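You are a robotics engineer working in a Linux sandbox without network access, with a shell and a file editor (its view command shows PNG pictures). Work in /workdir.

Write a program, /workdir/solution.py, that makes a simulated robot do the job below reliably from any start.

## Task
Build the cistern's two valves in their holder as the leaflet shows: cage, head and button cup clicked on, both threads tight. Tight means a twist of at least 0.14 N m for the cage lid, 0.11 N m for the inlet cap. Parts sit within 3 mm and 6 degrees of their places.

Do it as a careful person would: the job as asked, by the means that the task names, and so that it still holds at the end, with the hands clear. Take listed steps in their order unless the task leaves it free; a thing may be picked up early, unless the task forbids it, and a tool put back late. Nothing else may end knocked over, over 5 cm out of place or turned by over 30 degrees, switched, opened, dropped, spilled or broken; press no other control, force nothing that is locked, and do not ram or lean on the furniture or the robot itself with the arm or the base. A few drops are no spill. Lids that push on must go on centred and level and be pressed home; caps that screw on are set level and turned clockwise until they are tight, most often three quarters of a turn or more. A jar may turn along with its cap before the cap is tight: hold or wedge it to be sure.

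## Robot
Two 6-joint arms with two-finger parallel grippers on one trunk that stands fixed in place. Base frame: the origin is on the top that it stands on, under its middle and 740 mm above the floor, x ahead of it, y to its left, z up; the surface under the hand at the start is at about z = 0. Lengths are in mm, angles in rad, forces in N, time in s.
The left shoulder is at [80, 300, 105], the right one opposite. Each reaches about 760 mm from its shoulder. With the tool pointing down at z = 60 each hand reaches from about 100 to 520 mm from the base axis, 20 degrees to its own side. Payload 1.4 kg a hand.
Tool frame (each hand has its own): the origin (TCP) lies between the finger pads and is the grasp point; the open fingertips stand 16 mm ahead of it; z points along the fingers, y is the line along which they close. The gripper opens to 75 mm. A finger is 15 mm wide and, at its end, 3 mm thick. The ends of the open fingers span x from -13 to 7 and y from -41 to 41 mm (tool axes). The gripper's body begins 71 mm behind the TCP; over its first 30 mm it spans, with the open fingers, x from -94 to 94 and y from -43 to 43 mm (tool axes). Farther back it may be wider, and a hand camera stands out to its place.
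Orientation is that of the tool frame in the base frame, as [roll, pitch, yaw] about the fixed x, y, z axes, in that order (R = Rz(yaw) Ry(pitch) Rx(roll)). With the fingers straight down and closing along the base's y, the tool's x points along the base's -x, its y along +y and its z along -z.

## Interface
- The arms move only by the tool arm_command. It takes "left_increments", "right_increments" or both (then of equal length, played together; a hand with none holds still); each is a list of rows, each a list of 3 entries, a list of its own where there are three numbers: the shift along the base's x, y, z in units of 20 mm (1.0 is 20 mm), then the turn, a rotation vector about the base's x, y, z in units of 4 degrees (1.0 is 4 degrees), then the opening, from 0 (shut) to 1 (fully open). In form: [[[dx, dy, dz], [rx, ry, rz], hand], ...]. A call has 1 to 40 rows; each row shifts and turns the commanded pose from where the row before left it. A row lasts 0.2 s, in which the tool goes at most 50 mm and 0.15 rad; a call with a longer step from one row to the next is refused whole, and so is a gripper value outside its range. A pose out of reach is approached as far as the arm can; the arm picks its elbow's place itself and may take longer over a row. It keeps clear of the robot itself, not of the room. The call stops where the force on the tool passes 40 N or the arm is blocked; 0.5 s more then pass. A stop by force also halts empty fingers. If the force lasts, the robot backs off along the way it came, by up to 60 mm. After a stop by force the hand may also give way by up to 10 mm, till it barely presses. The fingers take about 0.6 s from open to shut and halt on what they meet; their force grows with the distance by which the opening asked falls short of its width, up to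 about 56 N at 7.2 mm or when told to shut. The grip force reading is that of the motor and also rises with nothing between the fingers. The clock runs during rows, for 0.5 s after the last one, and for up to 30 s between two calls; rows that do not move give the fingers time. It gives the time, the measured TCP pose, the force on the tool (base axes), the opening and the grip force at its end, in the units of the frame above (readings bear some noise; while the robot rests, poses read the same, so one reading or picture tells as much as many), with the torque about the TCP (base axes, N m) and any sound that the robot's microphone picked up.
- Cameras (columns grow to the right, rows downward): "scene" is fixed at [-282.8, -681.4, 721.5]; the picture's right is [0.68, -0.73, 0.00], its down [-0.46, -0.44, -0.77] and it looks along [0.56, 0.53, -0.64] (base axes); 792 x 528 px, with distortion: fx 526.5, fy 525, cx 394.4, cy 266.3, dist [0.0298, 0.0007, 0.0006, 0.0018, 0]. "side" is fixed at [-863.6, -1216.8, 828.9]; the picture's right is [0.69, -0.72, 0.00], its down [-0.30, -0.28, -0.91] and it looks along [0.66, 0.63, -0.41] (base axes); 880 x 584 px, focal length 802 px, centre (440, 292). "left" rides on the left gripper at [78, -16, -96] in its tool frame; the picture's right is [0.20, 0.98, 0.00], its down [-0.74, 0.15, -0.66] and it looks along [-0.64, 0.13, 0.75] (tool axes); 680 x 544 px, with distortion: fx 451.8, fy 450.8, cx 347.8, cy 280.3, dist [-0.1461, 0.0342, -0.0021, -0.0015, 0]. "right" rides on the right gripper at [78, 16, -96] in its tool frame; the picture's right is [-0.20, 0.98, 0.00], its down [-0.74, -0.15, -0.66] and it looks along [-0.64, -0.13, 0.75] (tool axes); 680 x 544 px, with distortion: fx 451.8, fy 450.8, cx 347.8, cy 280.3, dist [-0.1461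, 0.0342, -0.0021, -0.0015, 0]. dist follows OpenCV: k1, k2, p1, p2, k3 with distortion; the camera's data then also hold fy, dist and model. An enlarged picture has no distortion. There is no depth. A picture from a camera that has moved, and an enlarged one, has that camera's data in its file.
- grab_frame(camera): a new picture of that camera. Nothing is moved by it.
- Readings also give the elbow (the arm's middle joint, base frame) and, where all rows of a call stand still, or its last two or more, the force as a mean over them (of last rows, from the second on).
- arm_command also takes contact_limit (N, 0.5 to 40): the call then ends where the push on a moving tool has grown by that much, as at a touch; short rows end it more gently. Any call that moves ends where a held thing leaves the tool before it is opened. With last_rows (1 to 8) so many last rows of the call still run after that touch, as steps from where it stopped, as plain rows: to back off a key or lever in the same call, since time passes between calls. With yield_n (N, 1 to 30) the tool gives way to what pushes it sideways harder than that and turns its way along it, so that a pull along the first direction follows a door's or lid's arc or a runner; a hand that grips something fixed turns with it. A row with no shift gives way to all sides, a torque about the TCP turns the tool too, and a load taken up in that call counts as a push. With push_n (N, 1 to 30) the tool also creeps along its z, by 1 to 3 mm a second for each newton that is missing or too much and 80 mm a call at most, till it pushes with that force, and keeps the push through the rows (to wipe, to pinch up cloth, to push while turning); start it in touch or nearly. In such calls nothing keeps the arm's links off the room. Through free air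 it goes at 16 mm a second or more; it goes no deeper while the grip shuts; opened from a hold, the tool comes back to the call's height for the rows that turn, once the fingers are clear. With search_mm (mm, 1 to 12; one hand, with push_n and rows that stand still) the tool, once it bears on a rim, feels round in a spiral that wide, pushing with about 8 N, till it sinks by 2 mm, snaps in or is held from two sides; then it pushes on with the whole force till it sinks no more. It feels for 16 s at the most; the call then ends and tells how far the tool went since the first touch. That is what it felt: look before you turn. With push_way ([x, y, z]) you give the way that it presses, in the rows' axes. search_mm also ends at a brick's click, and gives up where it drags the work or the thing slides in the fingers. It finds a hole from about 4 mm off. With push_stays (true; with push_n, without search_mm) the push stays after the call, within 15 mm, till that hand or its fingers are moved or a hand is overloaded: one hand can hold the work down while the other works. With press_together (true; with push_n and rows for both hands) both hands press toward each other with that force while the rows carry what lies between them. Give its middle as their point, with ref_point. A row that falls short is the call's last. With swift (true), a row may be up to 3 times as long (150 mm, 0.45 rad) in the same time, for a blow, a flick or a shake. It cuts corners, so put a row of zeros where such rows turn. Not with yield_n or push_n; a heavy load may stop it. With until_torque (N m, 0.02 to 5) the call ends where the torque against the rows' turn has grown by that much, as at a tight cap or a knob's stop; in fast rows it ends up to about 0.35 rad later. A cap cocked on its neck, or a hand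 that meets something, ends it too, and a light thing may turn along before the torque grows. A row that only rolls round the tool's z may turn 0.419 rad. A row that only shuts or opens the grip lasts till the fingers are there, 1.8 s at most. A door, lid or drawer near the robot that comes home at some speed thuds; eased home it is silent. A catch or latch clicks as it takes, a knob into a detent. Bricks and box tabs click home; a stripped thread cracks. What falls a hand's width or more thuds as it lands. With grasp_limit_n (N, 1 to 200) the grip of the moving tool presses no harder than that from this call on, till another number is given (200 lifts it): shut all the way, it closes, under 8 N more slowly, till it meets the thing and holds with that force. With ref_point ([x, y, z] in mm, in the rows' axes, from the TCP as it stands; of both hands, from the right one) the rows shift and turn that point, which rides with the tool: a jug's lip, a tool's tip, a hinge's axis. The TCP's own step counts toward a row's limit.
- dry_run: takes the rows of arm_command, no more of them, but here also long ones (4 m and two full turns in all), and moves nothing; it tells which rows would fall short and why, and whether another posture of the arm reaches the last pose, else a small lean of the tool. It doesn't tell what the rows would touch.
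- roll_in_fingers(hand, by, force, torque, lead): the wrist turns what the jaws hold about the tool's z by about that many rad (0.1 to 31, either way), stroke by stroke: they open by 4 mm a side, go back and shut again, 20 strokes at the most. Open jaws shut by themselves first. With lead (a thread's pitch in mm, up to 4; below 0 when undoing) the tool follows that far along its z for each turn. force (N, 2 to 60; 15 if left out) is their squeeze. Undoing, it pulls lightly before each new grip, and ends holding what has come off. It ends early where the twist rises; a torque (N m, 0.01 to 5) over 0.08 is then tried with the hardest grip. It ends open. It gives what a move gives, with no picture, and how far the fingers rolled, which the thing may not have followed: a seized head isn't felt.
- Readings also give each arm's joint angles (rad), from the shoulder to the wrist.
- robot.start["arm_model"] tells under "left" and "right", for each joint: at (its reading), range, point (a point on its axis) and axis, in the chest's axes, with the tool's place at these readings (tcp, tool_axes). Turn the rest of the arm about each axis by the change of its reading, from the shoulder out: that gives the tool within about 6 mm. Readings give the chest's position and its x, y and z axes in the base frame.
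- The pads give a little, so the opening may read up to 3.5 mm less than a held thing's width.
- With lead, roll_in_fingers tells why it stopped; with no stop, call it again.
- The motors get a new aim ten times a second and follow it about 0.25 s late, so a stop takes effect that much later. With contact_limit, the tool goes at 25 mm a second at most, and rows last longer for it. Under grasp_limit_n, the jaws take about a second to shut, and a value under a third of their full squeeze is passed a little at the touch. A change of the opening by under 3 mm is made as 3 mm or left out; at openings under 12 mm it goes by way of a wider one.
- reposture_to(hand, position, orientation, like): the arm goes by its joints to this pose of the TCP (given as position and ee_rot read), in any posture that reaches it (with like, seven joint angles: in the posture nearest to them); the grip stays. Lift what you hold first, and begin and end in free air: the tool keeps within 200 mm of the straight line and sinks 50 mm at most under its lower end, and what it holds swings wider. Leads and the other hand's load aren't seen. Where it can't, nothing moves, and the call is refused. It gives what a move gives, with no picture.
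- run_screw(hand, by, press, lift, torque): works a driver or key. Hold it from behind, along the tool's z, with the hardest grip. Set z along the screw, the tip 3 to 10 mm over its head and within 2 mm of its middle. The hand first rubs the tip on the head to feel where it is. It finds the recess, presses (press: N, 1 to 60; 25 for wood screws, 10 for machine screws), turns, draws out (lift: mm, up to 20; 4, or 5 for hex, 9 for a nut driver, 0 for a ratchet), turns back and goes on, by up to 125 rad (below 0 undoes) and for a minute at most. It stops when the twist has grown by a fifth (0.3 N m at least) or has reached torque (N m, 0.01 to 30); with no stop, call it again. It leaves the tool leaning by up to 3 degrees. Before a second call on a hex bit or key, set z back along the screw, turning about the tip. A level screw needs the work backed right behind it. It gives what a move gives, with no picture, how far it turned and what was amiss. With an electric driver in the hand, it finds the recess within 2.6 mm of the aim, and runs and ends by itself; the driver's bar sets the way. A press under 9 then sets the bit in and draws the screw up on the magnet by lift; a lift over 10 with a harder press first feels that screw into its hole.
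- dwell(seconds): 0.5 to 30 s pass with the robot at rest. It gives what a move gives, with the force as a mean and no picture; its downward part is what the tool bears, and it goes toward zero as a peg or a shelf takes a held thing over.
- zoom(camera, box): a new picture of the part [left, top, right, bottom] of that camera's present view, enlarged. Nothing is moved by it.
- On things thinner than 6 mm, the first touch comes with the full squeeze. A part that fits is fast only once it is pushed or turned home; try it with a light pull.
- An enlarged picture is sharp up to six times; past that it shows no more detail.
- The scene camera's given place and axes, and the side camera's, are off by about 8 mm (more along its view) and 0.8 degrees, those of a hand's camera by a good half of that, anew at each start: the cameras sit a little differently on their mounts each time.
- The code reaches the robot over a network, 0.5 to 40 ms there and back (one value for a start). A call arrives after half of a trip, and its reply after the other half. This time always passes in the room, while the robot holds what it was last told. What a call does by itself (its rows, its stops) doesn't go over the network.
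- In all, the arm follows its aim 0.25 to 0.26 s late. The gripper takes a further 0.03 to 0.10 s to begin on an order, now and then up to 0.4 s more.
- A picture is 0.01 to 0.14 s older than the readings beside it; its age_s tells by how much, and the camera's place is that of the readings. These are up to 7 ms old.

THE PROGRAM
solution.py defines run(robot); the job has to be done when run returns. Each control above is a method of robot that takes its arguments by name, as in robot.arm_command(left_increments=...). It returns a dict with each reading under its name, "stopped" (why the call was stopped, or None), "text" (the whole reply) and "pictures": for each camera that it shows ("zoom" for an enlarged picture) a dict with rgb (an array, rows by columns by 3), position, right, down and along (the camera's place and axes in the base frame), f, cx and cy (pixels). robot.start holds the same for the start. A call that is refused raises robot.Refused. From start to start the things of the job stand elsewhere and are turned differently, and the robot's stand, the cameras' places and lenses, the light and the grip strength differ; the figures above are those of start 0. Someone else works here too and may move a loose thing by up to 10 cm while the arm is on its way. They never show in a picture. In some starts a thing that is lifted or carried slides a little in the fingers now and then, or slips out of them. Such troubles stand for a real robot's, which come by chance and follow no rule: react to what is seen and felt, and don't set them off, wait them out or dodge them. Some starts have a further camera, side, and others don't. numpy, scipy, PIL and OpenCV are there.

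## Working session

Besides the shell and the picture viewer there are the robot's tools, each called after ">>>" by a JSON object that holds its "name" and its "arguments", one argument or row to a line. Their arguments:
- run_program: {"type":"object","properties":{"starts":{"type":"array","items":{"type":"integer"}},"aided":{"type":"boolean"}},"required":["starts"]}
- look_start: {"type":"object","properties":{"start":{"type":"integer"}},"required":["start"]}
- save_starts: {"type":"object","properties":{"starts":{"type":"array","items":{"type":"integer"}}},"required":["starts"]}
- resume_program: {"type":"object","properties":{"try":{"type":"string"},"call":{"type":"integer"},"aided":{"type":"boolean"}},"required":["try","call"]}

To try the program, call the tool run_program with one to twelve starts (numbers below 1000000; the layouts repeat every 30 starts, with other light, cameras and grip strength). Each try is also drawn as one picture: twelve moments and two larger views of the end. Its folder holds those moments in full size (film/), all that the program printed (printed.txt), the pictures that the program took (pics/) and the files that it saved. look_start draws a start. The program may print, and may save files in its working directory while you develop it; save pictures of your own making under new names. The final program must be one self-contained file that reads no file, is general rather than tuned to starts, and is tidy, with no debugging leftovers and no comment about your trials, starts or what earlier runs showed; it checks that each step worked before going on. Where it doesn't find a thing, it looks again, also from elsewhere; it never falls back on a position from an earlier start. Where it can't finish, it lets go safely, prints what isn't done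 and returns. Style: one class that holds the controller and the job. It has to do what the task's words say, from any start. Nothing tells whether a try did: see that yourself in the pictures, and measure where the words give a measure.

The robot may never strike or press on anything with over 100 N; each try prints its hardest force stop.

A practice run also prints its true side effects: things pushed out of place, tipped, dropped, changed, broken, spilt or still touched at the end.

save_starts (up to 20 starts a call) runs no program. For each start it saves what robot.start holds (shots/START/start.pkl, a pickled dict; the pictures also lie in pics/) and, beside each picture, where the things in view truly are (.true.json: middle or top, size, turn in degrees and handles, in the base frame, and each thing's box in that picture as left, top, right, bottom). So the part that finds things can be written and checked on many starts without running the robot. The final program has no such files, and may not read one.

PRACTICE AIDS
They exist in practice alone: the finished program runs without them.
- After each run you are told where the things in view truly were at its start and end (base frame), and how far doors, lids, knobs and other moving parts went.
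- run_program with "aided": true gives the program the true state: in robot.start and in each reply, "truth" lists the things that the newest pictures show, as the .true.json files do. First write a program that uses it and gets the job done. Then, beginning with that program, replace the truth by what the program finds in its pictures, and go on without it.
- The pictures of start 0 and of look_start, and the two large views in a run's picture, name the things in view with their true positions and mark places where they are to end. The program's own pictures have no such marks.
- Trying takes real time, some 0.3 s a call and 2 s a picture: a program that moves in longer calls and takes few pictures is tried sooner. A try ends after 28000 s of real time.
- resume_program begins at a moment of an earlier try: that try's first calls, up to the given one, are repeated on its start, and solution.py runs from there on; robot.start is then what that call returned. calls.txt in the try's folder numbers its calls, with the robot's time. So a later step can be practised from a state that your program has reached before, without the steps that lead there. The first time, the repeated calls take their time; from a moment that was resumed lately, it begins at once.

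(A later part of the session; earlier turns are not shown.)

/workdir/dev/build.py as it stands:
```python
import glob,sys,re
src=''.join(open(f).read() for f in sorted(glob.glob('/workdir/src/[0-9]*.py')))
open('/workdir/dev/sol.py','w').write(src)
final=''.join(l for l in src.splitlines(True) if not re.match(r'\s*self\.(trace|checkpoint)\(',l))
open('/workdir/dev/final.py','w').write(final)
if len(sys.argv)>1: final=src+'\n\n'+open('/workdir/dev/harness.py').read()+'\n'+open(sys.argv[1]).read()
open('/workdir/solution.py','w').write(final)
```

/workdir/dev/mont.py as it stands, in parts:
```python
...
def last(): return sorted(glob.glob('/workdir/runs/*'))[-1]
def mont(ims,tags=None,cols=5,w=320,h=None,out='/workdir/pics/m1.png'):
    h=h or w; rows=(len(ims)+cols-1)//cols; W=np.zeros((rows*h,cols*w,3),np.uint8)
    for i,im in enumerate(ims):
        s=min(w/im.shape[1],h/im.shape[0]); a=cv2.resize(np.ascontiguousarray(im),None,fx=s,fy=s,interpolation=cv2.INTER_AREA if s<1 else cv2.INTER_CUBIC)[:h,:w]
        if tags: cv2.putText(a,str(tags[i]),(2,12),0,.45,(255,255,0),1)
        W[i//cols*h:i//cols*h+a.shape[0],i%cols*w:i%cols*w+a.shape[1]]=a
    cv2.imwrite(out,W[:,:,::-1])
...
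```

>>> {"name": "run_program", "arguments": {
  "starts": [180,181,183,186,189,191,192,193,194,196,200,201]
}}

```text
start 180: the program ran to its end; ended at 1071 s after 907 calls; force stops 0; side effects: none; picture: runs/058_start180/film.png
truly, at the start (base frame, mm): large gasket middle [198.0, -135.0, 6.0], turned -62.0 degrees; valve seat middle [247.0, 14.0, 77.0], turned 14.0 degrees; flush seal middle [334.0, 36.0, 8.0], turned -93.0 degrees; lift tube middle [415.0, 126.0, 43.0], turned 67.0 degrees; flush float middle [440.0, 231.0, 18.0], turned -125.0 degrees; full flush ring middle [247.0, 126.0, 11.0], turned -36.0 degrees; half flush stud middle [319.0, 87.0, 16.0], turned 14.0 degrees; small gasket middle [467.0, -45.0, 5.0], turned 133.0 degrees; inlet riser middle [446.0, -315.0, 16.0], turned 94.0 degrees; height ring middle [278.0, -131.0, 7.0], turned 122.0 degrees; inlet float middle [281.0, -268.0, 24.0], turned -86.0 degrees; inlet diaphragm middle [326.0, -367.0, 14.0], turned 156.0 degrees; valve cage middle [550.0, 87.0, 60.0], turned -113.0 degrees; cage lid middle [147.0, 3.0, 14.0], turned -155.0 degrees; button cup middle [182.0, 286.0, 14.0], turned 56.0 degrees; inlet head middle [468.0, -180.0, 19.0], turned 122.0 degrees
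truly, at the end (base frame, mm): large gasket middle [390.0, -104.0, 46.0], turned -13.0 degrees; valve seat middle [390.0, -105.0, 95.0], turned -2.0 degrees; flush seal middle [389.0, -105.0, 77.0], turned -109.0 degrees; lift tube middle [390.0, -105.0, 128.0], turned 19.0 degrees; flush float middle [390.0, -106.0, 107.0], turned -113.0 degrees; full flush ring middle [390.0, -106.0, 209.0], turned -96.0 degrees; half flush stud middle [390.0, -105.0, 214.0], turned 11.0 degrees; small gasket middle [390.0, -241.0, 45.0], turned 83.0 degrees; inlet riser middle [390.0, -240.0, 114.0], turned 177.0 degrees; height ring middle [390.0, -240.0, 112.0], turned 126.0 degrees; inlet float middle [390.0, -240.0, 143.0], turned -124.0 degrees; inlet diaphragm middle [391.0, -240.0, 232.0], turned 80.0 degrees; valve cage middle [390.0, -105.0, 119.0], turned -161.0 degrees; cage lid middle [390.0, -105.0, 181.0], turned 127.0 degrees; button cup middle [390.0, -105.0, 197.0], turned 42.0 degrees; inlet head middle [390.0, -240.0, 211.0], turned 92.0 degrees
inlet riser: it is not right down

start 181: the program ran to its end; ended at 1082 s after 855 calls; force stops 0; side effects: none; picture: runs/058_start181/film.png
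truly, at the start (base frame, mm): large gasket middle [439.0, -8.0, 6.0], turned -25.0 degrees; valve seat middle [575.0, -87.0, 77.0], turned 14.0 degrees; flush seal middle [185.0, -280.0, 8.0], turned 12.0 degrees; lift tube middle [160.0, 65.0, 43.0], turned 37.0 degrees; flush float middle [233.0, -199.0, 18.0], turned 161.0 degrees; full flush ring middle [486.0, -188.0, 11.0], turned -62.0 degrees; half flush stud middle [74.0, -108.0, 16.0], turned 153.0 degrees; small gasket middle [216.0, -353.0, 5.0], turned 52.0 degrees; inlet riser middle [475.0, -504.0, 16.0], turned -174.0 degrees; height ring middle [242.0, -640.0, 7.0], turned -179.0 degrees; inlet float middle [286.0, -279.0, 24.0], turned 101.0 degrees; inlet diaphragm middle [467.0, -756.0, 14.0], turned 159.0 degrees; valve cage middle [204.0, -94.0, 28.0], turned 176.0 degrees; cage lid middle [431.0, 186.0, 14.0], turned 175.0 degrees; button cup middle [327.0, -44.0, 14.0], turned -118.0 degrees; inlet head middle [331.0, -564.0, 19.0], turned -142.0 degrees
truly, at the end (base frame, mm): large gasket middle [390.0, -255.0, 46.0], turned -100.0 degrees; valve seat middle [390.0, -255.0, 95.0], turned -2.0 degrees; flush seal middle [390.0, -256.0, 77.0], turned -142.0 degrees; lift tube middle [391.0, -255.0, 128.0], turned -103.0 degrees; flush float middle [391.0, -255.0, 107.0], turned 97.0 degrees; full flush ring middle [390.0, -255.0, 209.0], turned -48.0 degrees; half flush stud middle [390.0, -255.0, 214.0], turned 122.0 degrees; small gasket middle [390.0, -390.0, 45.0], turned 15.0 degrees; inlet riser middle [390.0, -390.0, 114.0], turned -3.0 degrees; height ring middle [390.0, -390.0, 112.0], turned -175.0 degrees; inlet float middle [391.0, -390.0, 143.0], turned 30.0 degrees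; inlet diaphragm middle [389.0, -390.0, 232.0], turned 157.0 degrees; valve cage middle [390.0, -255.0, 119.0], turned 135.0 degrees; cage lid middle [390.0, -255.0, 181.0], turned 172.0 degrees; button cup middle [390.0, -255.0, 197.0], turned -178.0 degrees; inlet head middle [390.0, -390.0, 211.0], turned -155.0 degrees
valve cage: it does not look as expected
valve cage: it is no longer where it was
button cup: it is no longer where it was

start 183: the program ran to its end; ended at 1183 s after 929 calls; force stops 0; side effects: none; picture: runs/058_start183/film.png
truly, at the start (base frame, mm): large gasket middle [295.0, -40.0, 6.0], turned 132.0 degrees; valve seat middle [543.0, 148.0, 77.0], turned 83.0 degrees; flush seal middle [168.0, -253.0, 8.0], turned -92.0 degrees; lift tube middle [239.0, -250.0, 43.0], turned -3.0 degrees; flush float middle [86.0, -6.0, 18.0], turned 170.0 degrees; full flush ring middle [105.0, -88.0, 11.0], turned 76.0 degrees; half flush stud middle [269.0, 259.0, 16.0], turned -83.0 degrees; small gasket middle [230.0, -184.0, 5.0], turned 126.0 degrees; inlet riser middle [268.0, -463.0, 16.0], turned 145.0 degrees; height ring middle [204.0, -25.0, 7.0], turned 171.0 degrees; inlet float middle [180.0, -566.0, 24.0], turned 122.0 degrees; inlet diaphragm middle [388.0, -539.0, 14.0], turned 10.0 degrees; valve cage middle [368.0, 229.0, 28.0], turned -173.0 degrees; cage lid middle [385.0, 121.0, 14.0], turned -143.0 degrees; button cup middle [285.0, 104.0, 14.0], turned -107.0 degrees; inlet head middle [150.0, -450.0, 19.0], turned -175.0 degrees
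truly, at the end (base frame, mm): large gasket middle [390.0, -155.0, 46.0], turned 125.0 degrees; valve seat middle [390.0, -155.0, 95.0], turned 89.0 degrees; flush seal middle [390.0, -156.0, 77.0], turned -93.0 degrees; lift tube middle [390.0, -155.0, 128.0], turned 14.0 degrees; flush float middle [390.0, -156.0, 107.0], turned -89.0 degrees; full flush ring middle [390.0, -156.0, 209.0], turned -40.0 degrees; half flush stud middle [390.0, -156.0, 214.0], turned -140.0 degrees; small gasket middle [390.0, -291.0, 45.0], turned 117.0 degrees; inlet riser middle [390.0, -290.0, 114.0], turned -93.0 degrees; height ring middle [390.0, -290.0, 112.0], turned 38.0 degrees; inlet float middle [390.0, -291.0, 143.0], turned 154.0 degrees; inlet diaphragm middle [389.0, -290.0, 232.0], turned 9.0 degrees; valve cage middle [390.0, -155.0, 119.0], turned 161.0 degrees; cage lid middle [390.0, -155.0, 181.0], turned -128.0 degrees; button cup middle [390.0, -155.0, 197.0], turned -164.0 degrees; inlet head middle [390.0, -290.0, 211.0], turned -68.0 degrees
inlet riser: it does not look as expected
valve seat: there is no free path
flush float: the hand does not get there
inlet head: the hand does not get there
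inlet head: the hand does not get there
inlet head: the hand does not get there
inlet head: it cannot be set down with this hold
inlet head: the arm cannot get there
inlet head: it cannot be set down with this hold
valve cage: it is no longer where it was
valve cage: it is no longer where it was

start 186: the program ran to its end; ended at 1306 s after 1072 calls; force stops 0; side effects: none; picture: runs/058_start186/film.png
truly, at the start (base frame, mm): large gasket middle [330.0, 480.0, 6.0], turned 112.0 degrees; valve seat middle [534.0, 245.0, 77.0], turned 81.0 degrees; flush seal middle [130.0, 218.0, 8.0], turned -158.0 degrees; lift tube middle [671.0, 151.0, 43.0], turned 159.0 degrees; flush float middle [410.0, 228.0, 18.0], turned 144.0 degrees; full flush ring middle [362.0, 301.0, 11.0], turned -142.0 degrees; half flush stud middle [241.0, 379.0, 16.0], turned 28.0 degrees; small gasket middle [311.0, 245.0, 5.0], turned 3.0 degrees; inlet riser middle [131.0, 1.0, 16.0], turned -130.0 degrees; height ring middle [292.0, 114.0, 7.0], turned 110.0 degrees; inlet float middle [469.0, -13.0, 24.0], turned 138.0 degrees; inlet diaphragm middle [396.0, -129.0, 14.0], turned -73.0 degrees; valve cage middle [825.0, 255.0, 28.0], turned -28.0 degrees; cage lid middle [631.0, 353.0, 14.0], turned -67.0 degrees; button cup middle [710.0, 421.0, 14.0], turned 80.0 degrees; inlet head middle [245.0, -254.0, 19.0], turned 57.0 degrees
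truly, at the end (base frame, mm): large gasket middle [449.0, 109.0, 46.0], turned 2.0 degrees; valve seat middle [449.0, 110.0, 95.0], turned 43.0 degrees; flush seal middle [449.0, 110.0, 77.0], turned 139.0 degrees; lift tube middle [448.0, 110.0, 128.0], turned 130.0 degrees; flush float middle [448.0, 110.0, 107.0], turned 96.0 degrees; full flush ring middle [448.0, 110.0, 209.0], turned 131.0 degrees; half flush stud middle [448.0, 110.0, 214.0], turned -74.0 degrees; small gasket middle [353.0, 14.0, 45.0], turned -53.0 degrees; inlet riser middle [354.0, 14.0, 114.0], turned 131.0 degrees; height ring middle [353.0, 14.0, 112.0], turned 101.0 degrees; inlet float middle [353.0, 14.0, 143.0], turned 109.0 degrees; valve cage middle [449.0, 110.0, 119.0], turned 70.0 degrees; cage lid middle [449.0, 110.0, 181.0], turned -94.0 degrees; button cup middle [449.0, 110.0, 197.0], turned -5.0 degrees; inlet head middle [353.0, 14.0, 211.0], turned -14.0 degrees; inlet cap middle [353.0, 14.0, 234.0], turned 40.0 degrees
inlet riser: it does not go on
valve cage: no hand can take it
valve cage: no hand can take it
valve cage: no hand can take it
valve cage: no hand can take it
valve cage: no hand can take it
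valve cage: no hand can take it
valve cage: no hand can take it
valve cage: no hand can take it

start 189: the program ran to its end; ended at 972 s after 802 calls; force stops 0; side effects: none; picture: runs/058_start189/film.png
truly, at the start (base frame, mm): large gasket middle [238.0, -203.0, 6.0], turned -87.0 degrees; valve seat middle [551.0, 190.0, 77.0], turned 101.0 degrees; flush seal middle [307.0, -411.0, 8.0], turned -20.0 degrees; lift tube middle [268.0, 222.0, 43.0], turned -99.0 degrees; flush float middle [123.0, -111.0, 18.0], turned -103.0 degrees; full flush ring middle [298.0, 5.0, 11.0], turned -111.0 degrees; half flush stud middle [285.0, -55.0, 16.0], turned 39.0 degrees; small gasket middle [205.0, 8.0, 5.0], turned 92.0 degrees; inlet riser middle [241.0, -380.0, 96.0], turned 171.0 degrees; height ring middle [513.0, -488.0, 7.0], turned 35.0 degrees; inlet float middle [226.0, -458.0, 24.0], turned 163.0 degrees; inlet diaphragm middle [448.0, -626.0, 14.0], turned 166.0 degrees; valve cage middle [314.0, 119.0, 28.0], turned -165.0 degrees; cage lid middle [148.0, 124.0, 14.0], turned -84.0 degrees; button cup middle [360.0, 216.0, 14.0], turned -173.0 degrees; inlet head middle [149.0, -193.0, 19.0], turned 89.0 degrees
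truly, at the end (base frame, mm): large gasket middle [390.0, -156.0, 46.0], turned -150.0 degrees; valve seat middle [390.0, -155.0, 95.0], turned -2.0 degrees; flush seal middle [390.0, -155.0, 77.0], turned 70.0 degrees; lift tube middle [390.0, -155.0, 128.0], turned -144.0 degrees; flush float middle [390.0, -155.0, 107.0], turned -119.0 degrees; full flush ring middle [391.0, -155.0, 209.0], turned 177.0 degrees; half flush stud middle [391.0, -155.0, 214.0], turned 59.0 degrees; small gasket middle [390.0, -290.0, 45.0], turned -30.0 degrees; inlet riser middle [390.0, -290.0, 114.0], turned -94.0 degrees; height ring middle [390.0, -290.0, 112.0], turned 38.0 degrees; inlet float middle [390.0, -291.0, 143.0], turned -101.0 degrees; inlet diaphragm middle [390.0, -291.0, 232.0], turned -157.0 degrees; valve cage middle [390.0, -155.0, 119.0], turned 165.0 degrees; cage lid middle [390.0, -155.0, 181.0], turned -130.0 degrees; button cup middle [390.0, -155.0, 197.0], turned 175.0 degrees; inlet head middle [390.0, -290.0, 211.0], turned 95.0 degrees

start 191: the program ran to its end; ended at 1473 s after 1020 calls; force stops 0; side effects: none; picture: runs/058_start191/film.png
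truly, at the start (base frame, mm): large gasket middle [152.0, -218.0, 6.0], turned 173.0 degrees; valve seat middle [194.0, -42.0, 77.0], turned -107.0 degrees; flush seal middle [298.0, 52.0, 8.0], turned -84.0 degrees; lift tube middle [160.0, -119.0, 43.0], turned 67.0 degrees; flush float middle [269.0, -124.0, 18.0], turned -81.0 degrees; full flush ring middle [378.0, 186.0, 11.0], turned -66.0 degrees; half flush stud middle [576.0, 56.0, 16.0], turned -1.0 degrees; small gasket middle [380.0, -601.0, 5.0], turned 47.0 degrees; inlet riser middle [189.0, -455.0, 16.0], turned -106.0 degrees; height ring middle [260.0, -386.0, 7.0], turned 0.0 degrees; inlet float middle [482.0, -338.0, 24.0], turned -51.0 degrees; inlet diaphragm middle [179.0, -323.0, 14.0], turned 121.0 degrees; valve cage middle [481.0, 96.0, 28.0], turned -171.0 degrees; cage lid middle [308.0, 270.0, 14.0], turned -173.0 degrees; button cup middle [139.0, 99.0, 14.0], turned 168.0 degrees; inlet head middle [505.0, -536.0, 19.0], turned -14.0 degrees
truly, at the end (base frame, mm): large gasket middle [390.0, -154.0, 46.0], turned -155.0 degrees; valve seat middle [390.0, -155.0, 95.0], turned 179.0 degrees; flush seal middle [390.0, -155.0, 77.0], turned -95.0 degrees; lift tube middle [390.0, -155.0, 128.0], turned 120.0 degrees; flush float middle [391.0, -155.0, 107.0], turned -60.0 degrees; full flush ring middle [390.0, -155.0, 209.0], turned -89.0 degrees; half flush stud middle [390.0, -155.0, 214.0], turned 22.0 degrees; small gasket middle [390.0, -290.0, 45.0], turned 151.0 degrees; inlet riser middle [390.0, -290.0, 114.0], turned 178.0 degrees; height ring middle [390.0, -290.0, 112.0], turned -17.0 degrees; inlet float middle [389.0, -290.0, 143.0], turned -81.0 degrees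; inlet diaphragm middle [390.0, -289.0, 232.0], turned 161.0 degrees; valve cage middle [390.0, -155.0, 119.0], turned 149.0 degrees; cage lid middle [390.0, -155.0, 181.0], turned 175.0 degrees; button cup middle [390.0, -155.0, 197.0], turned 99.0 degrees; inlet head middle [390.0, -290.0, 211.0], turned -33.0 degrees
inlet cap: it is not right down
button cup: it does not look as expected
button cup: it does not look as expected

start 192: the program ran to its end; ended at 1115 s after 862 calls; force stops 0; side effects: none; picture: runs/058_start192/film.png
truly, at the start (base frame, mm): large gasket middle [265.0, -97.0, 6.0], turned 161.0 degrees; valve seat middle [491.0, 40.0, 77.0], turned 14.0 degrees; flush seal middle [254.0, -9.0, 8.0], turned -26.0 degrees; lift tube middle [473.0, -87.0, 43.0], turned 17.0 degrees; flush float middle [159.0, -137.0, 18.0], turned -95.0 degrees; full flush ring middle [250.0, 69.0, 11.0], turned -163.0 degrees; half flush stud middle [119.0, 158.0, 16.0], turned 35.0 degrees; small gasket middle [177.0, 10.0, 5.0], turned -21.0 degrees; inlet riser middle [319.0, -483.0, 16.0], turned -10.0 degrees; height ring middle [137.0, -521.0, 7.0], turned 61.0 degrees; inlet float middle [173.0, -431.0, 24.0], turned -62.0 degrees; inlet diaphragm middle [412.0, -556.0, 14.0], turned 57.0 degrees; valve cage middle [336.0, 195.0, 28.0], turned -78.0 degrees; cage lid middle [525.0, 139.0, 14.0], turned 79.0 degrees; button cup middle [328.0, 32.0, 14.0], turned 76.0 degrees; inlet head middle [241.0, -243.0, 19.0], turned -111.0 degrees
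truly, at the end (base frame, mm): large gasket middle [390.0, -155.0, 46.0], turned 178.0 degrees; valve seat middle [390.0, -155.0, 95.0], turned -2.0 degrees; flush seal middle [390.0, -156.0, 77.0], turned -10.0 degrees; lift tube middle [390.0, -155.0, 128.0], turned 38.0 degrees; flush float middle [389.0, -155.0, 107.0], turned -93.0 degrees; full flush ring middle [391.0, -155.0, 209.0], turned 132.0 degrees; half flush stud middle [390.0, -155.0, 214.0], turned -74.0 degrees; small gasket middle [390.0, -290.0, 45.0], turned 169.0 degrees; inlet riser middle [390.0, -290.0, 114.0], turned 87.0 degrees; height ring middle [389.0, -290.0, 112.0], turned -158.0 degrees; inlet float middle [389.0, -290.0, 143.0], turned 6.0 degrees; inlet diaphragm middle [389.0, -290.0, 232.0], turned 19.0 degrees; valve cage middle [390.0, -155.0, 119.0], turned 90.0 degrees; cage lid middle [390.0, -155.0, 181.0], turned 102.0 degrees; button cup middle [390.0, -155.0, 197.0], turned 41.0 degrees; inlet head middle [390.0, -290.0, 211.0], turned -113.0 degrees
small gasket: no hand can take it
small gasket: no hand can take it
valve seat: there is no free path
valve cage: stopped in row 4 (right hand): the held thing left the tool; the commanded pose is now the measured one
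inlet cap: there is no free place to look from
inlet cap: there is no free place to look from
inlet cap: there is no free place to look from

start 193: the program ran to its end; ended at 1192 s after 926 calls; force stops 0; side effects: none; picture: runs/058_start193/film.png
truly, at the start (base frame, mm): large gasket middle [236.0, -257.0, 6.0], turned 22.0 degrees; valve seat middle [104.0, 53.0, 77.0], turned -75.0 degrees; flush seal middle [221.0, -139.0, 8.0], turned -19.0 degrees; lift tube middle [235.0, -4.0, 43.0], turned -112.0 degrees; flush float middle [171.0, 232.0, 18.0], turned -178.0 degrees; full flush ring middle [388.0, 352.0, 11.0], turned -171.0 degrees; half flush stud middle [250.0, 231.0, 16.0], turned 35.0 degrees; small gasket middle [101.0, -85.0, 5.0], turned -120.0 degrees; inlet riser middle [423.0, -161.0, 16.0], turned 174.0 degrees; height ring middle [170.0, -56.0, 7.0], turned -167.0 degrees; inlet float middle [380.0, -493.0, 24.0], turned -129.0 degrees; inlet diaphragm middle [203.0, -348.0, 14.0], turned 107.0 degrees; valve cage middle [458.0, 182.0, 60.0], turned -68.0 degrees; cage lid middle [437.0, 8.0, 14.0], turned -91.0 degrees; button cup middle [86.0, 140.0, 14.0], turned -10.0 degrees; inlet head middle [263.0, -554.0, 19.0], turned -81.0 degrees
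truly, at the end (base frame, mm): large gasket middle [340.0, -54.0, 46.0], turned 95.0 degrees; valve seat middle [340.0, -55.0, 95.0], turned -92.0 degrees; flush seal middle [340.0, -55.0, 77.0], turned -6.0 degrees; lift tube middle [339.0, -55.0, 128.0], turned -112.0 degrees; flush float middle [339.0, -55.0, 107.0], turned 112.0 degrees; full flush ring middle [340.0, -55.0, 209.0], turned 71.0 degrees; half flush stud middle [340.0, -55.0, 214.0], turned -8.0 degrees; small gasket middle [340.0, -190.0, 45.0], turned -62.0 degrees; inlet riser middle [340.0, -190.0, 114.0], turned 87.0 degrees; height ring middle [340.0, -189.0, 112.0], turned 113.0 degrees; inlet float middle [341.0, -190.0, 143.0], turned -58.0 degrees; inlet diaphragm middle [339.0, -190.0, 232.0], turned -167.0 degrees; valve cage middle [340.0, -55.0, 119.0], turned -99.0 degrees; cage lid middle [340.0, -55.0, 181.0], turned -2.0 degrees; button cup middle [340.0, -55.0, 197.0], turned -68.0 degrees; inlet head middle [340.0, -190.0, 211.0], turned 37.0 degrees

start 194: the program ran to its end; ended at 1135 s after 903 calls; force stops 0; side effects: none; picture: runs/058_start194/film.png
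truly, at the start (base frame, mm): large gasket middle [548.0, -14.0, 6.0], turned -39.0 degrees; valve seat middle [481.0, -241.0, 77.0], turned 93.0 degrees; flush seal middle [267.0, -328.0, 8.0], turned -52.0 degrees; lift tube middle [281.0, -184.0, 43.0], turned 0.0 degrees; flush float middle [359.0, 27.0, 18.0], turned 92.0 degrees; full flush ring middle [194.0, 8.0, 11.0], turned 152.0 degrees; half flush stud middle [511.0, -147.0, 16.0], turned -84.0 degrees; small gasket middle [143.0, -385.0, 5.0], turned -35.0 degrees; inlet riser middle [289.0, -485.0, 16.0], turned 28.0 degrees; height ring middle [104.0, -453.0, 7.0], turned -130.0 degrees; inlet float middle [108.0, -620.0, 24.0], turned -3.0 degrees; inlet diaphragm middle [456.0, -619.0, 14.0], turned 41.0 degrees; valve cage middle [375.0, 183.0, 28.0], turned 80.0 degrees; cage lid middle [201.0, -169.0, 14.0], turned -13.0 degrees; button cup middle [170.0, -267.0, 14.0], turned -139.0 degrees; inlet head middle [267.0, -256.0, 19.0], turned -13.0 degrees
truly, at the end (base frame, mm): large gasket middle [390.0, -255.0, 46.0], turned 7.0 degrees; valve seat middle [390.0, -255.0, 95.0], turned 90.0 degrees; flush seal middle [390.0, -254.0, 77.0], turned -98.0 degrees; lift tube middle [390.0, -254.0, 128.0], turned 12.0 degrees; flush float middle [389.0, -254.0, 107.0], turned 37.0 degrees; full flush ring middle [390.0, -254.0, 209.0], turned 47.0 degrees; half flush stud middle [389.0, -254.0, 214.0], turned -158.0 degrees; small gasket middle [390.0, -390.0, 45.0], turned 131.0 degrees; inlet riser middle [390.0, -390.0, 114.0], turned -3.0 degrees; height ring middle [389.0, -390.0, 112.0], turned 8.0 degrees; inlet float middle [389.0, -390.0, 143.0], turned 108.0 degrees; inlet diaphragm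 middle [389.0, -391.0, 232.0], turned 34.0 degrees; valve cage middle [390.0, -255.0, 119.0], turned 29.0 degrees; cage lid middle [390.0, -255.0, 181.0], turned 49.0 degrees; button cup middle [390.0, -255.0, 197.0], turned 146.0 degrees; inlet head middle [390.0, -390.0, 211.0], turned -108.0 degrees
inlet riser: stopped in row 13 (right hand): the held thing left the tool; the commanded pose is now the measured one
valve seat: it is no longer where it was
valve seat: it is no longer where it was
height ring: the arm cannot get there
cage lid: it is not right down
cage lid: it does not look as expected

start 196: the program ran to its end; ended at 969 s after 782 calls; force stops 0; side effects: none; picture: runs/058_start196/film.png
truly, at the start (base frame, mm): large gasket middle [207.0, 215.0, 6.0], turned -117.0 degrees; valve seat middle [501.0, 463.0, 77.0], turned -102.0 degrees; flush seal middle [299.0, -99.0, 8.0], turned 42.0 degrees; lift tube middle [498.0, 128.0, 43.0], turned 44.0 degrees; flush float middle [182.0, 331.0, 18.0], turned -87.0 degrees; full flush ring middle [407.0, 670.0, 11.0], turned 46.0 degrees; half flush stud middle [530.0, 595.0, 16.0], turned -69.0 degrees; small gasket middle [286.0, 136.0, 5.0], turned -153.0 degrees; inlet riser middle [150.0, -106.0, 16.0], turned -100.0 degrees; height ring middle [373.0, -231.0, 7.0], turned 82.0 degrees; inlet float middle [137.0, 124.0, 24.0], turned -89.0 degrees; inlet diaphragm middle [487.0, -44.0, 14.0], turned 176.0 degrees; valve cage middle [352.0, 510.0, 28.0], turned -149.0 degrees; cage lid middle [120.0, 479.0, 14.0], turned 58.0 degrees; button cup middle [338.0, 388.0, 14.0], turned -15.0 degrees; inlet head middle [502.0, 56.0, 19.0], turned 2.0 degrees
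truly, at the end (base frame, mm): large gasket middle [390.0, 245.0, 46.0], turned -27.0 degrees; valve seat middle [390.0, 245.0, 95.0], turned -91.0 degrees; flush seal middle [390.0, 245.0, 77.0], turned 89.0 degrees; lift tube middle [389.0, 245.0, 128.0], turned 111.0 degrees; flush float middle [389.0, 244.0, 107.0], turned 79.0 degrees; full flush ring middle [390.0, 245.0, 209.0], turned -15.0 degrees; half flush stud middle [390.0, 244.0, 214.0], turned -100.0 degrees; small gasket middle [390.0, 110.0, 45.0], turned 175.0 degrees; inlet riser middle [390.0, 110.0, 114.0], turned 177.0 degrees; height ring middle [390.0, 110.0, 112.0], turned 101.0 degrees; inlet float middle [390.0, 109.0, 143.0], turned -160.0 degrees; inlet diaphragm middle [390.0, 110.0, 232.0], turned 129.0 degrees; valve cage middle [390.0, 245.0, 119.0], turned 114.0 degrees; cage lid middle [390.0, 245.0, 181.0], turned 56.0 degrees; button cup middle [390.0, 245.0, 197.0], turned 1.0 degrees; inlet head middle [390.0, 110.0, 211.0], turned 89.0 degrees

start 200: the program ran to its end; ended at 1197 s after 954 calls; force stops 0; side effects: none; picture: runs/058_start200/film.png
truly, at the start (base frame, mm): large gasket middle [262.0, 344.0, 6.0], turned -26.0 degrees; valve seat middle [370.0, 532.0, 28.0], turned -17.0 degrees; flush seal middle [288.0, 136.0, 8.0], turned -48.0 degrees; lift tube middle [436.0, 733.0, 43.0], turned 121.0 degrees; flush float middle [446.0, 627.0, 18.0], turned 106.0 degrees; full flush ring middle [232.0, 748.0, 11.0], turned -149.0 degrees; half flush stud middle [242.0, 561.0, 16.0], turned -26.0 degrees; small gasket middle [499.0, 331.0, 5.0], turned 25.0 degrees; inlet riser middle [130.0, -25.0, 16.0], turned 170.0 degrees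; height ring middle [142.0, 240.0, 7.0], turned 65.0 degrees; inlet float middle [243.0, 15.0, 24.0], turned 125.0 degrees; inlet diaphragm middle [281.0, 210.0, 14.0], turned -109.0 degrees; valve cage middle [331.0, 693.0, 28.0], turned 142.0 degrees; cage lid middle [309.0, 562.0, 14.0], turned -71.0 degrees; button cup middle [199.0, 481.0, 14.0], turned 138.0 degrees; inlet head middle [463.0, -55.0, 19.0], turned 124.0 degrees
truly, at the end (base frame, mm): large gasket middle [390.0, 345.0, 46.0], turned -89.0 degrees; valve seat middle [390.0, 345.0, 95.0], turned -91.0 degrees; flush seal middle [390.0, 345.0, 77.0], turned 47.0 degrees; lift tube middle [391.0, 345.0, 128.0], turned 50.0 degrees; flush float middle [391.0, 344.0, 107.0], turned 34.0 degrees; full flush ring middle [390.0, 344.0, 209.0], turned 166.0 degrees; half flush stud middle [390.0, 344.0, 214.0], turned -120.0 degrees; small gasket middle [390.0, 210.0, 45.0], turned 3.0 degrees; inlet riser middle [390.0, 210.0, 114.0], turned 177.0 degrees; height ring middle [390.0, 210.0, 112.0], turned 3.0 degrees; inlet float middle [390.0, 210.0, 143.0], turned 122.0 degrees; inlet diaphragm middle [390.0, 210.0, 232.0], turned 160.0 degrees; valve cage middle [390.0, 345.0, 119.0], turned 165.0 degrees; cage lid middle [390.0, 345.0, 181.0], turned -27.0 degrees; button cup middle [390.0, 345.0, 197.0], turned 154.0 degrees; inlet head middle [390.0, 210.0, 211.0], turned -72.0 degrees
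height ring: the arm cannot get there
height ring: no hand can take it
flush seal: it is no longer where it was

start 201: the program ran to its end; ended at 1333 s after 969 calls; force stops 0; side effects: none; picture: runs/058_start201/film.png
truly, at the start (base frame, mm): large gasket middle [284.0, -173.0, 6.0], turned -93.0 degrees; valve seat middle [224.0, 170.0, 77.0], turned 10.0 degrees; flush seal middle [315.0, -8.0, 8.0], turned 176.0 degrees; lift tube middle [387.0, 123.0, 43.0], turned -105.0 degrees; flush float middle [224.0, -15.0, 18.0], turned -69.0 degrees; full flush ring middle [108.0, -52.0, 11.0], turned -156.0 degrees; half flush stud middle [495.0, -65.0, 16.0], turned 27.0 degrees; small gasket middle [279.0, -322.0, 5.0], turned -93.0 degrees; inlet riser middle [471.0, -439.0, 22.0], turned -173.0 degrees; height ring middle [290.0, -478.0, 7.0], turned -18.0 degrees; inlet float middle [195.0, -290.0, 24.0], turned 46.0 degrees; inlet diaphragm middle [221.0, -438.0, 14.0], turned 165.0 degrees; valve cage middle [512.0, 161.0, 28.0], turned -97.0 degrees; cage lid middle [144.0, -155.0, 14.0], turned -97.0 degrees; button cup middle [258.0, 69.0, 14.0], turned 21.0 degrees; inlet head middle [197.0, -501.0, 19.0], turned -147.0 degrees
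truly, at the end (base frame, mm): large gasket middle [390.0, -155.0, 46.0], turned -59.0 degrees; valve seat middle [390.0, -155.0, 95.0], turned -91.0 degrees; flush seal middle [390.0, -155.0, 77.0], turned 100.0 degrees; lift tube middle [390.0, -155.0, 128.0], turned -179.0 degrees; flush float middle [390.0, -156.0, 107.0], turned -174.0 degrees; full flush ring middle [390.0, -155.0, 209.0], turned 85.0 degrees; half flush stud middle [390.0, -155.0, 214.0], turned -45.0 degrees; small gasket middle [390.0, -290.0, 45.0], turned -61.0 degrees; inlet riser middle [390.0, -290.0, 114.0], turned 87.0 degrees; height ring middle [390.0, -290.0, 112.0], turned 57.0 degrees; inlet float middle [389.0, -290.0, 143.0], turned 4.0 degrees; valve cage middle [390.0, -155.0, 119.0], turned 37.0 degrees; cage lid middle [390.0, -155.0, 181.0], turned -170.0 degrees; button cup middle [390.0, -155.0, 197.0], turned -9.0 degrees; inlet head middle [390.0, -290.0, 211.0], turned -160.0 degrees; inlet cap middle [390.0, -290.0, 234.0], turned -73.0 degrees
large gasket: it is nowhere to be seen
large gasket: no hand can take it
inlet riser: stopped in row 35 (right hand): the held thing left the tool; the commanded pose is now the measured one
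valve cage: stopped in row 4 (left hand): the held thing left the tool; the commanded pose is now the measured one
inlet diaphragm: it is no longer where it was
```

```bash
cd /workdir; ls runs/058_start183 runs/058_start183/film; cat dev/res.sh
```

```text
runs/058_start183:
calls.txt
film
film.png
pics
printed.txt
solution.py

runs/058_start183/film:
00_0s.png
01_45s.png
02_87s.png
03_113s.png
04_189s.png
05_264s.png
06_383s.png
07_532s.png
08_737s.png
09_867s.png
10_1013s.png
11_1183s.png
#!/bin/bash
# res.sh RUN TAG [tail] [N]: build for resuming at that checkpoint (or at st/N.pkl on top of it)
cd /workdir/dev; d=$(ls -d /workdir/runs/$1* | sort | head -1); python build.py ${3:-e_res.py}; echo "STATE='$d/ck_$2.pkl ${4:+$d/st/$4.pkl}'" >> /workdir/solution.py; grep "CHECKPOINT ${2//_/ }" $d/out.txt; basename $d
```

View /workdir/runs/058_start183/film.png

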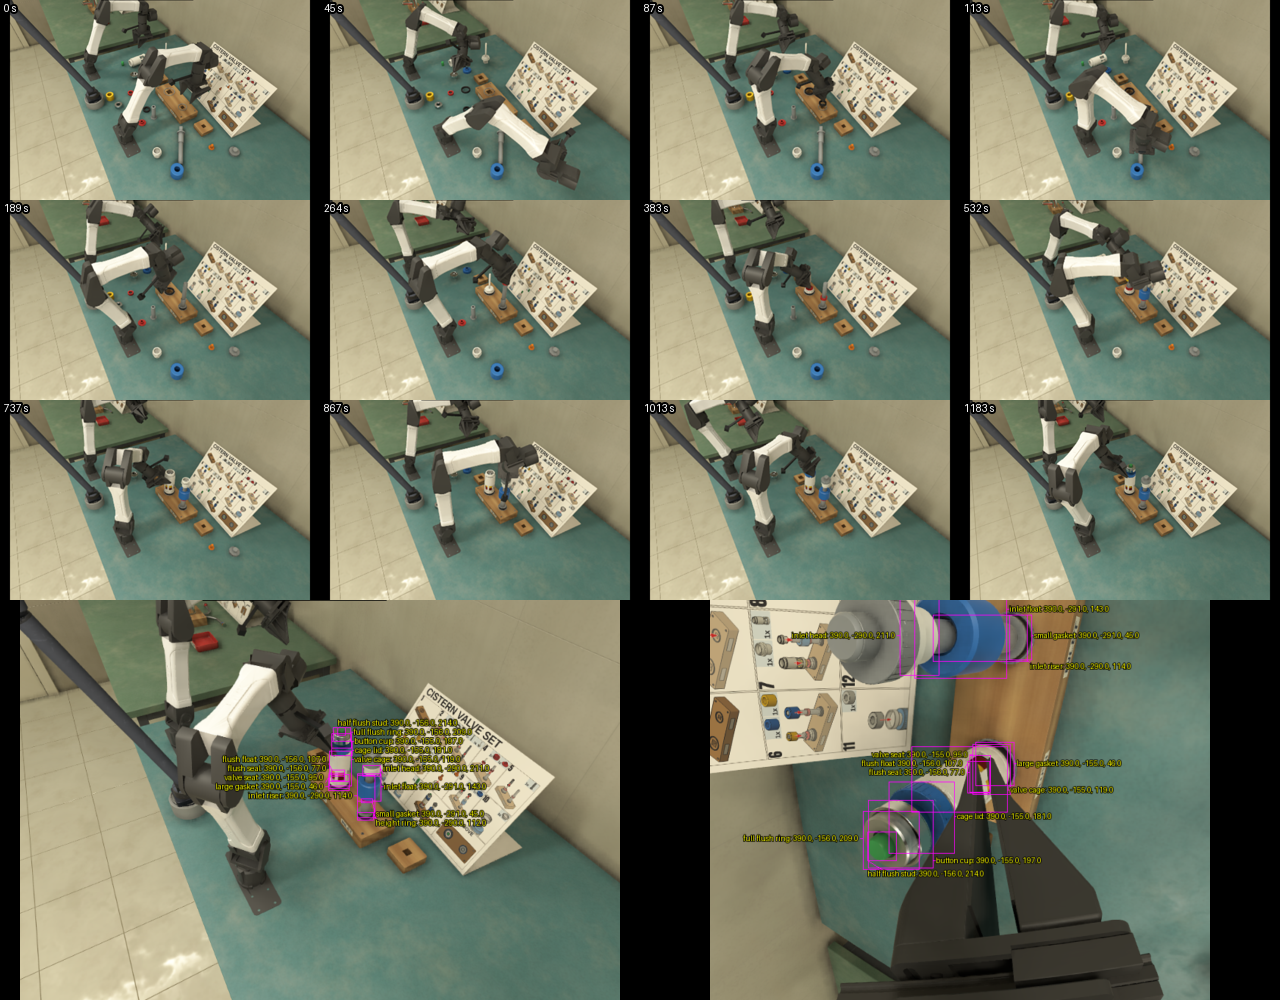

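```bash
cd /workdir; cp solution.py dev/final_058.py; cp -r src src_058
python - <<'EOF'
import glob,cv2,numpy as np
ims=[]
for d in sorted(glob.glob('/workdir/runs/058_*')):
    f=sorted(glob.glob(d+'/film/*.png'))[-1]
    im=cv2.imread(f); print(d,im.shape)
    im=cv2.resize(im,(528,352),interpolation=cv2.INTER_AREA)
    cv2.putText(im,d[-3:],(5,25),0,.8,(0,255,255),2)
    ims.append(im)
cv2.imwrite('/workdir/pics/m1.png',np.vstack([np.hstack(ims[i:i+3]) for i in range(0,12,3)]))
EOF
tail -4 runs/058_start183/calls.txt | cut -c1-400; ls runs/058_start183/pics | tail -5
```

```text
/workdir/runs/058_start180 (400, 640, 3)
/workdir/runs/058_start181 (400, 640, 3)
/workdir/runs/058_start183 (400, 640, 3)
/workdir/runs/058_start186 (400, 640, 3)
/workdir/runs/058_start189 (400, 640, 3)
/workdir/runs/058_start191 (400, 640, 3)
/workdir/runs/058_start192 (400, 640, 3)
/workdir/runs/058_start193 (400, 640, 3)
/workdir/runs/058_start194 (400, 640, 3)
/workdir/runs/058_start196 (400, 640, 3)
/workdir/runs/058_start200 (400, 640, 3)
/workdir/runs/058_start201 (400, 640, 3)
926 1174.5 s zoom
927 1175.4 s grab_frame
928 1179.1 s arm_command
929 1182.6 s arm_command
972_zoom.png
980_zoom.json
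980_zoom.png
981_right.json
981_right.png
```

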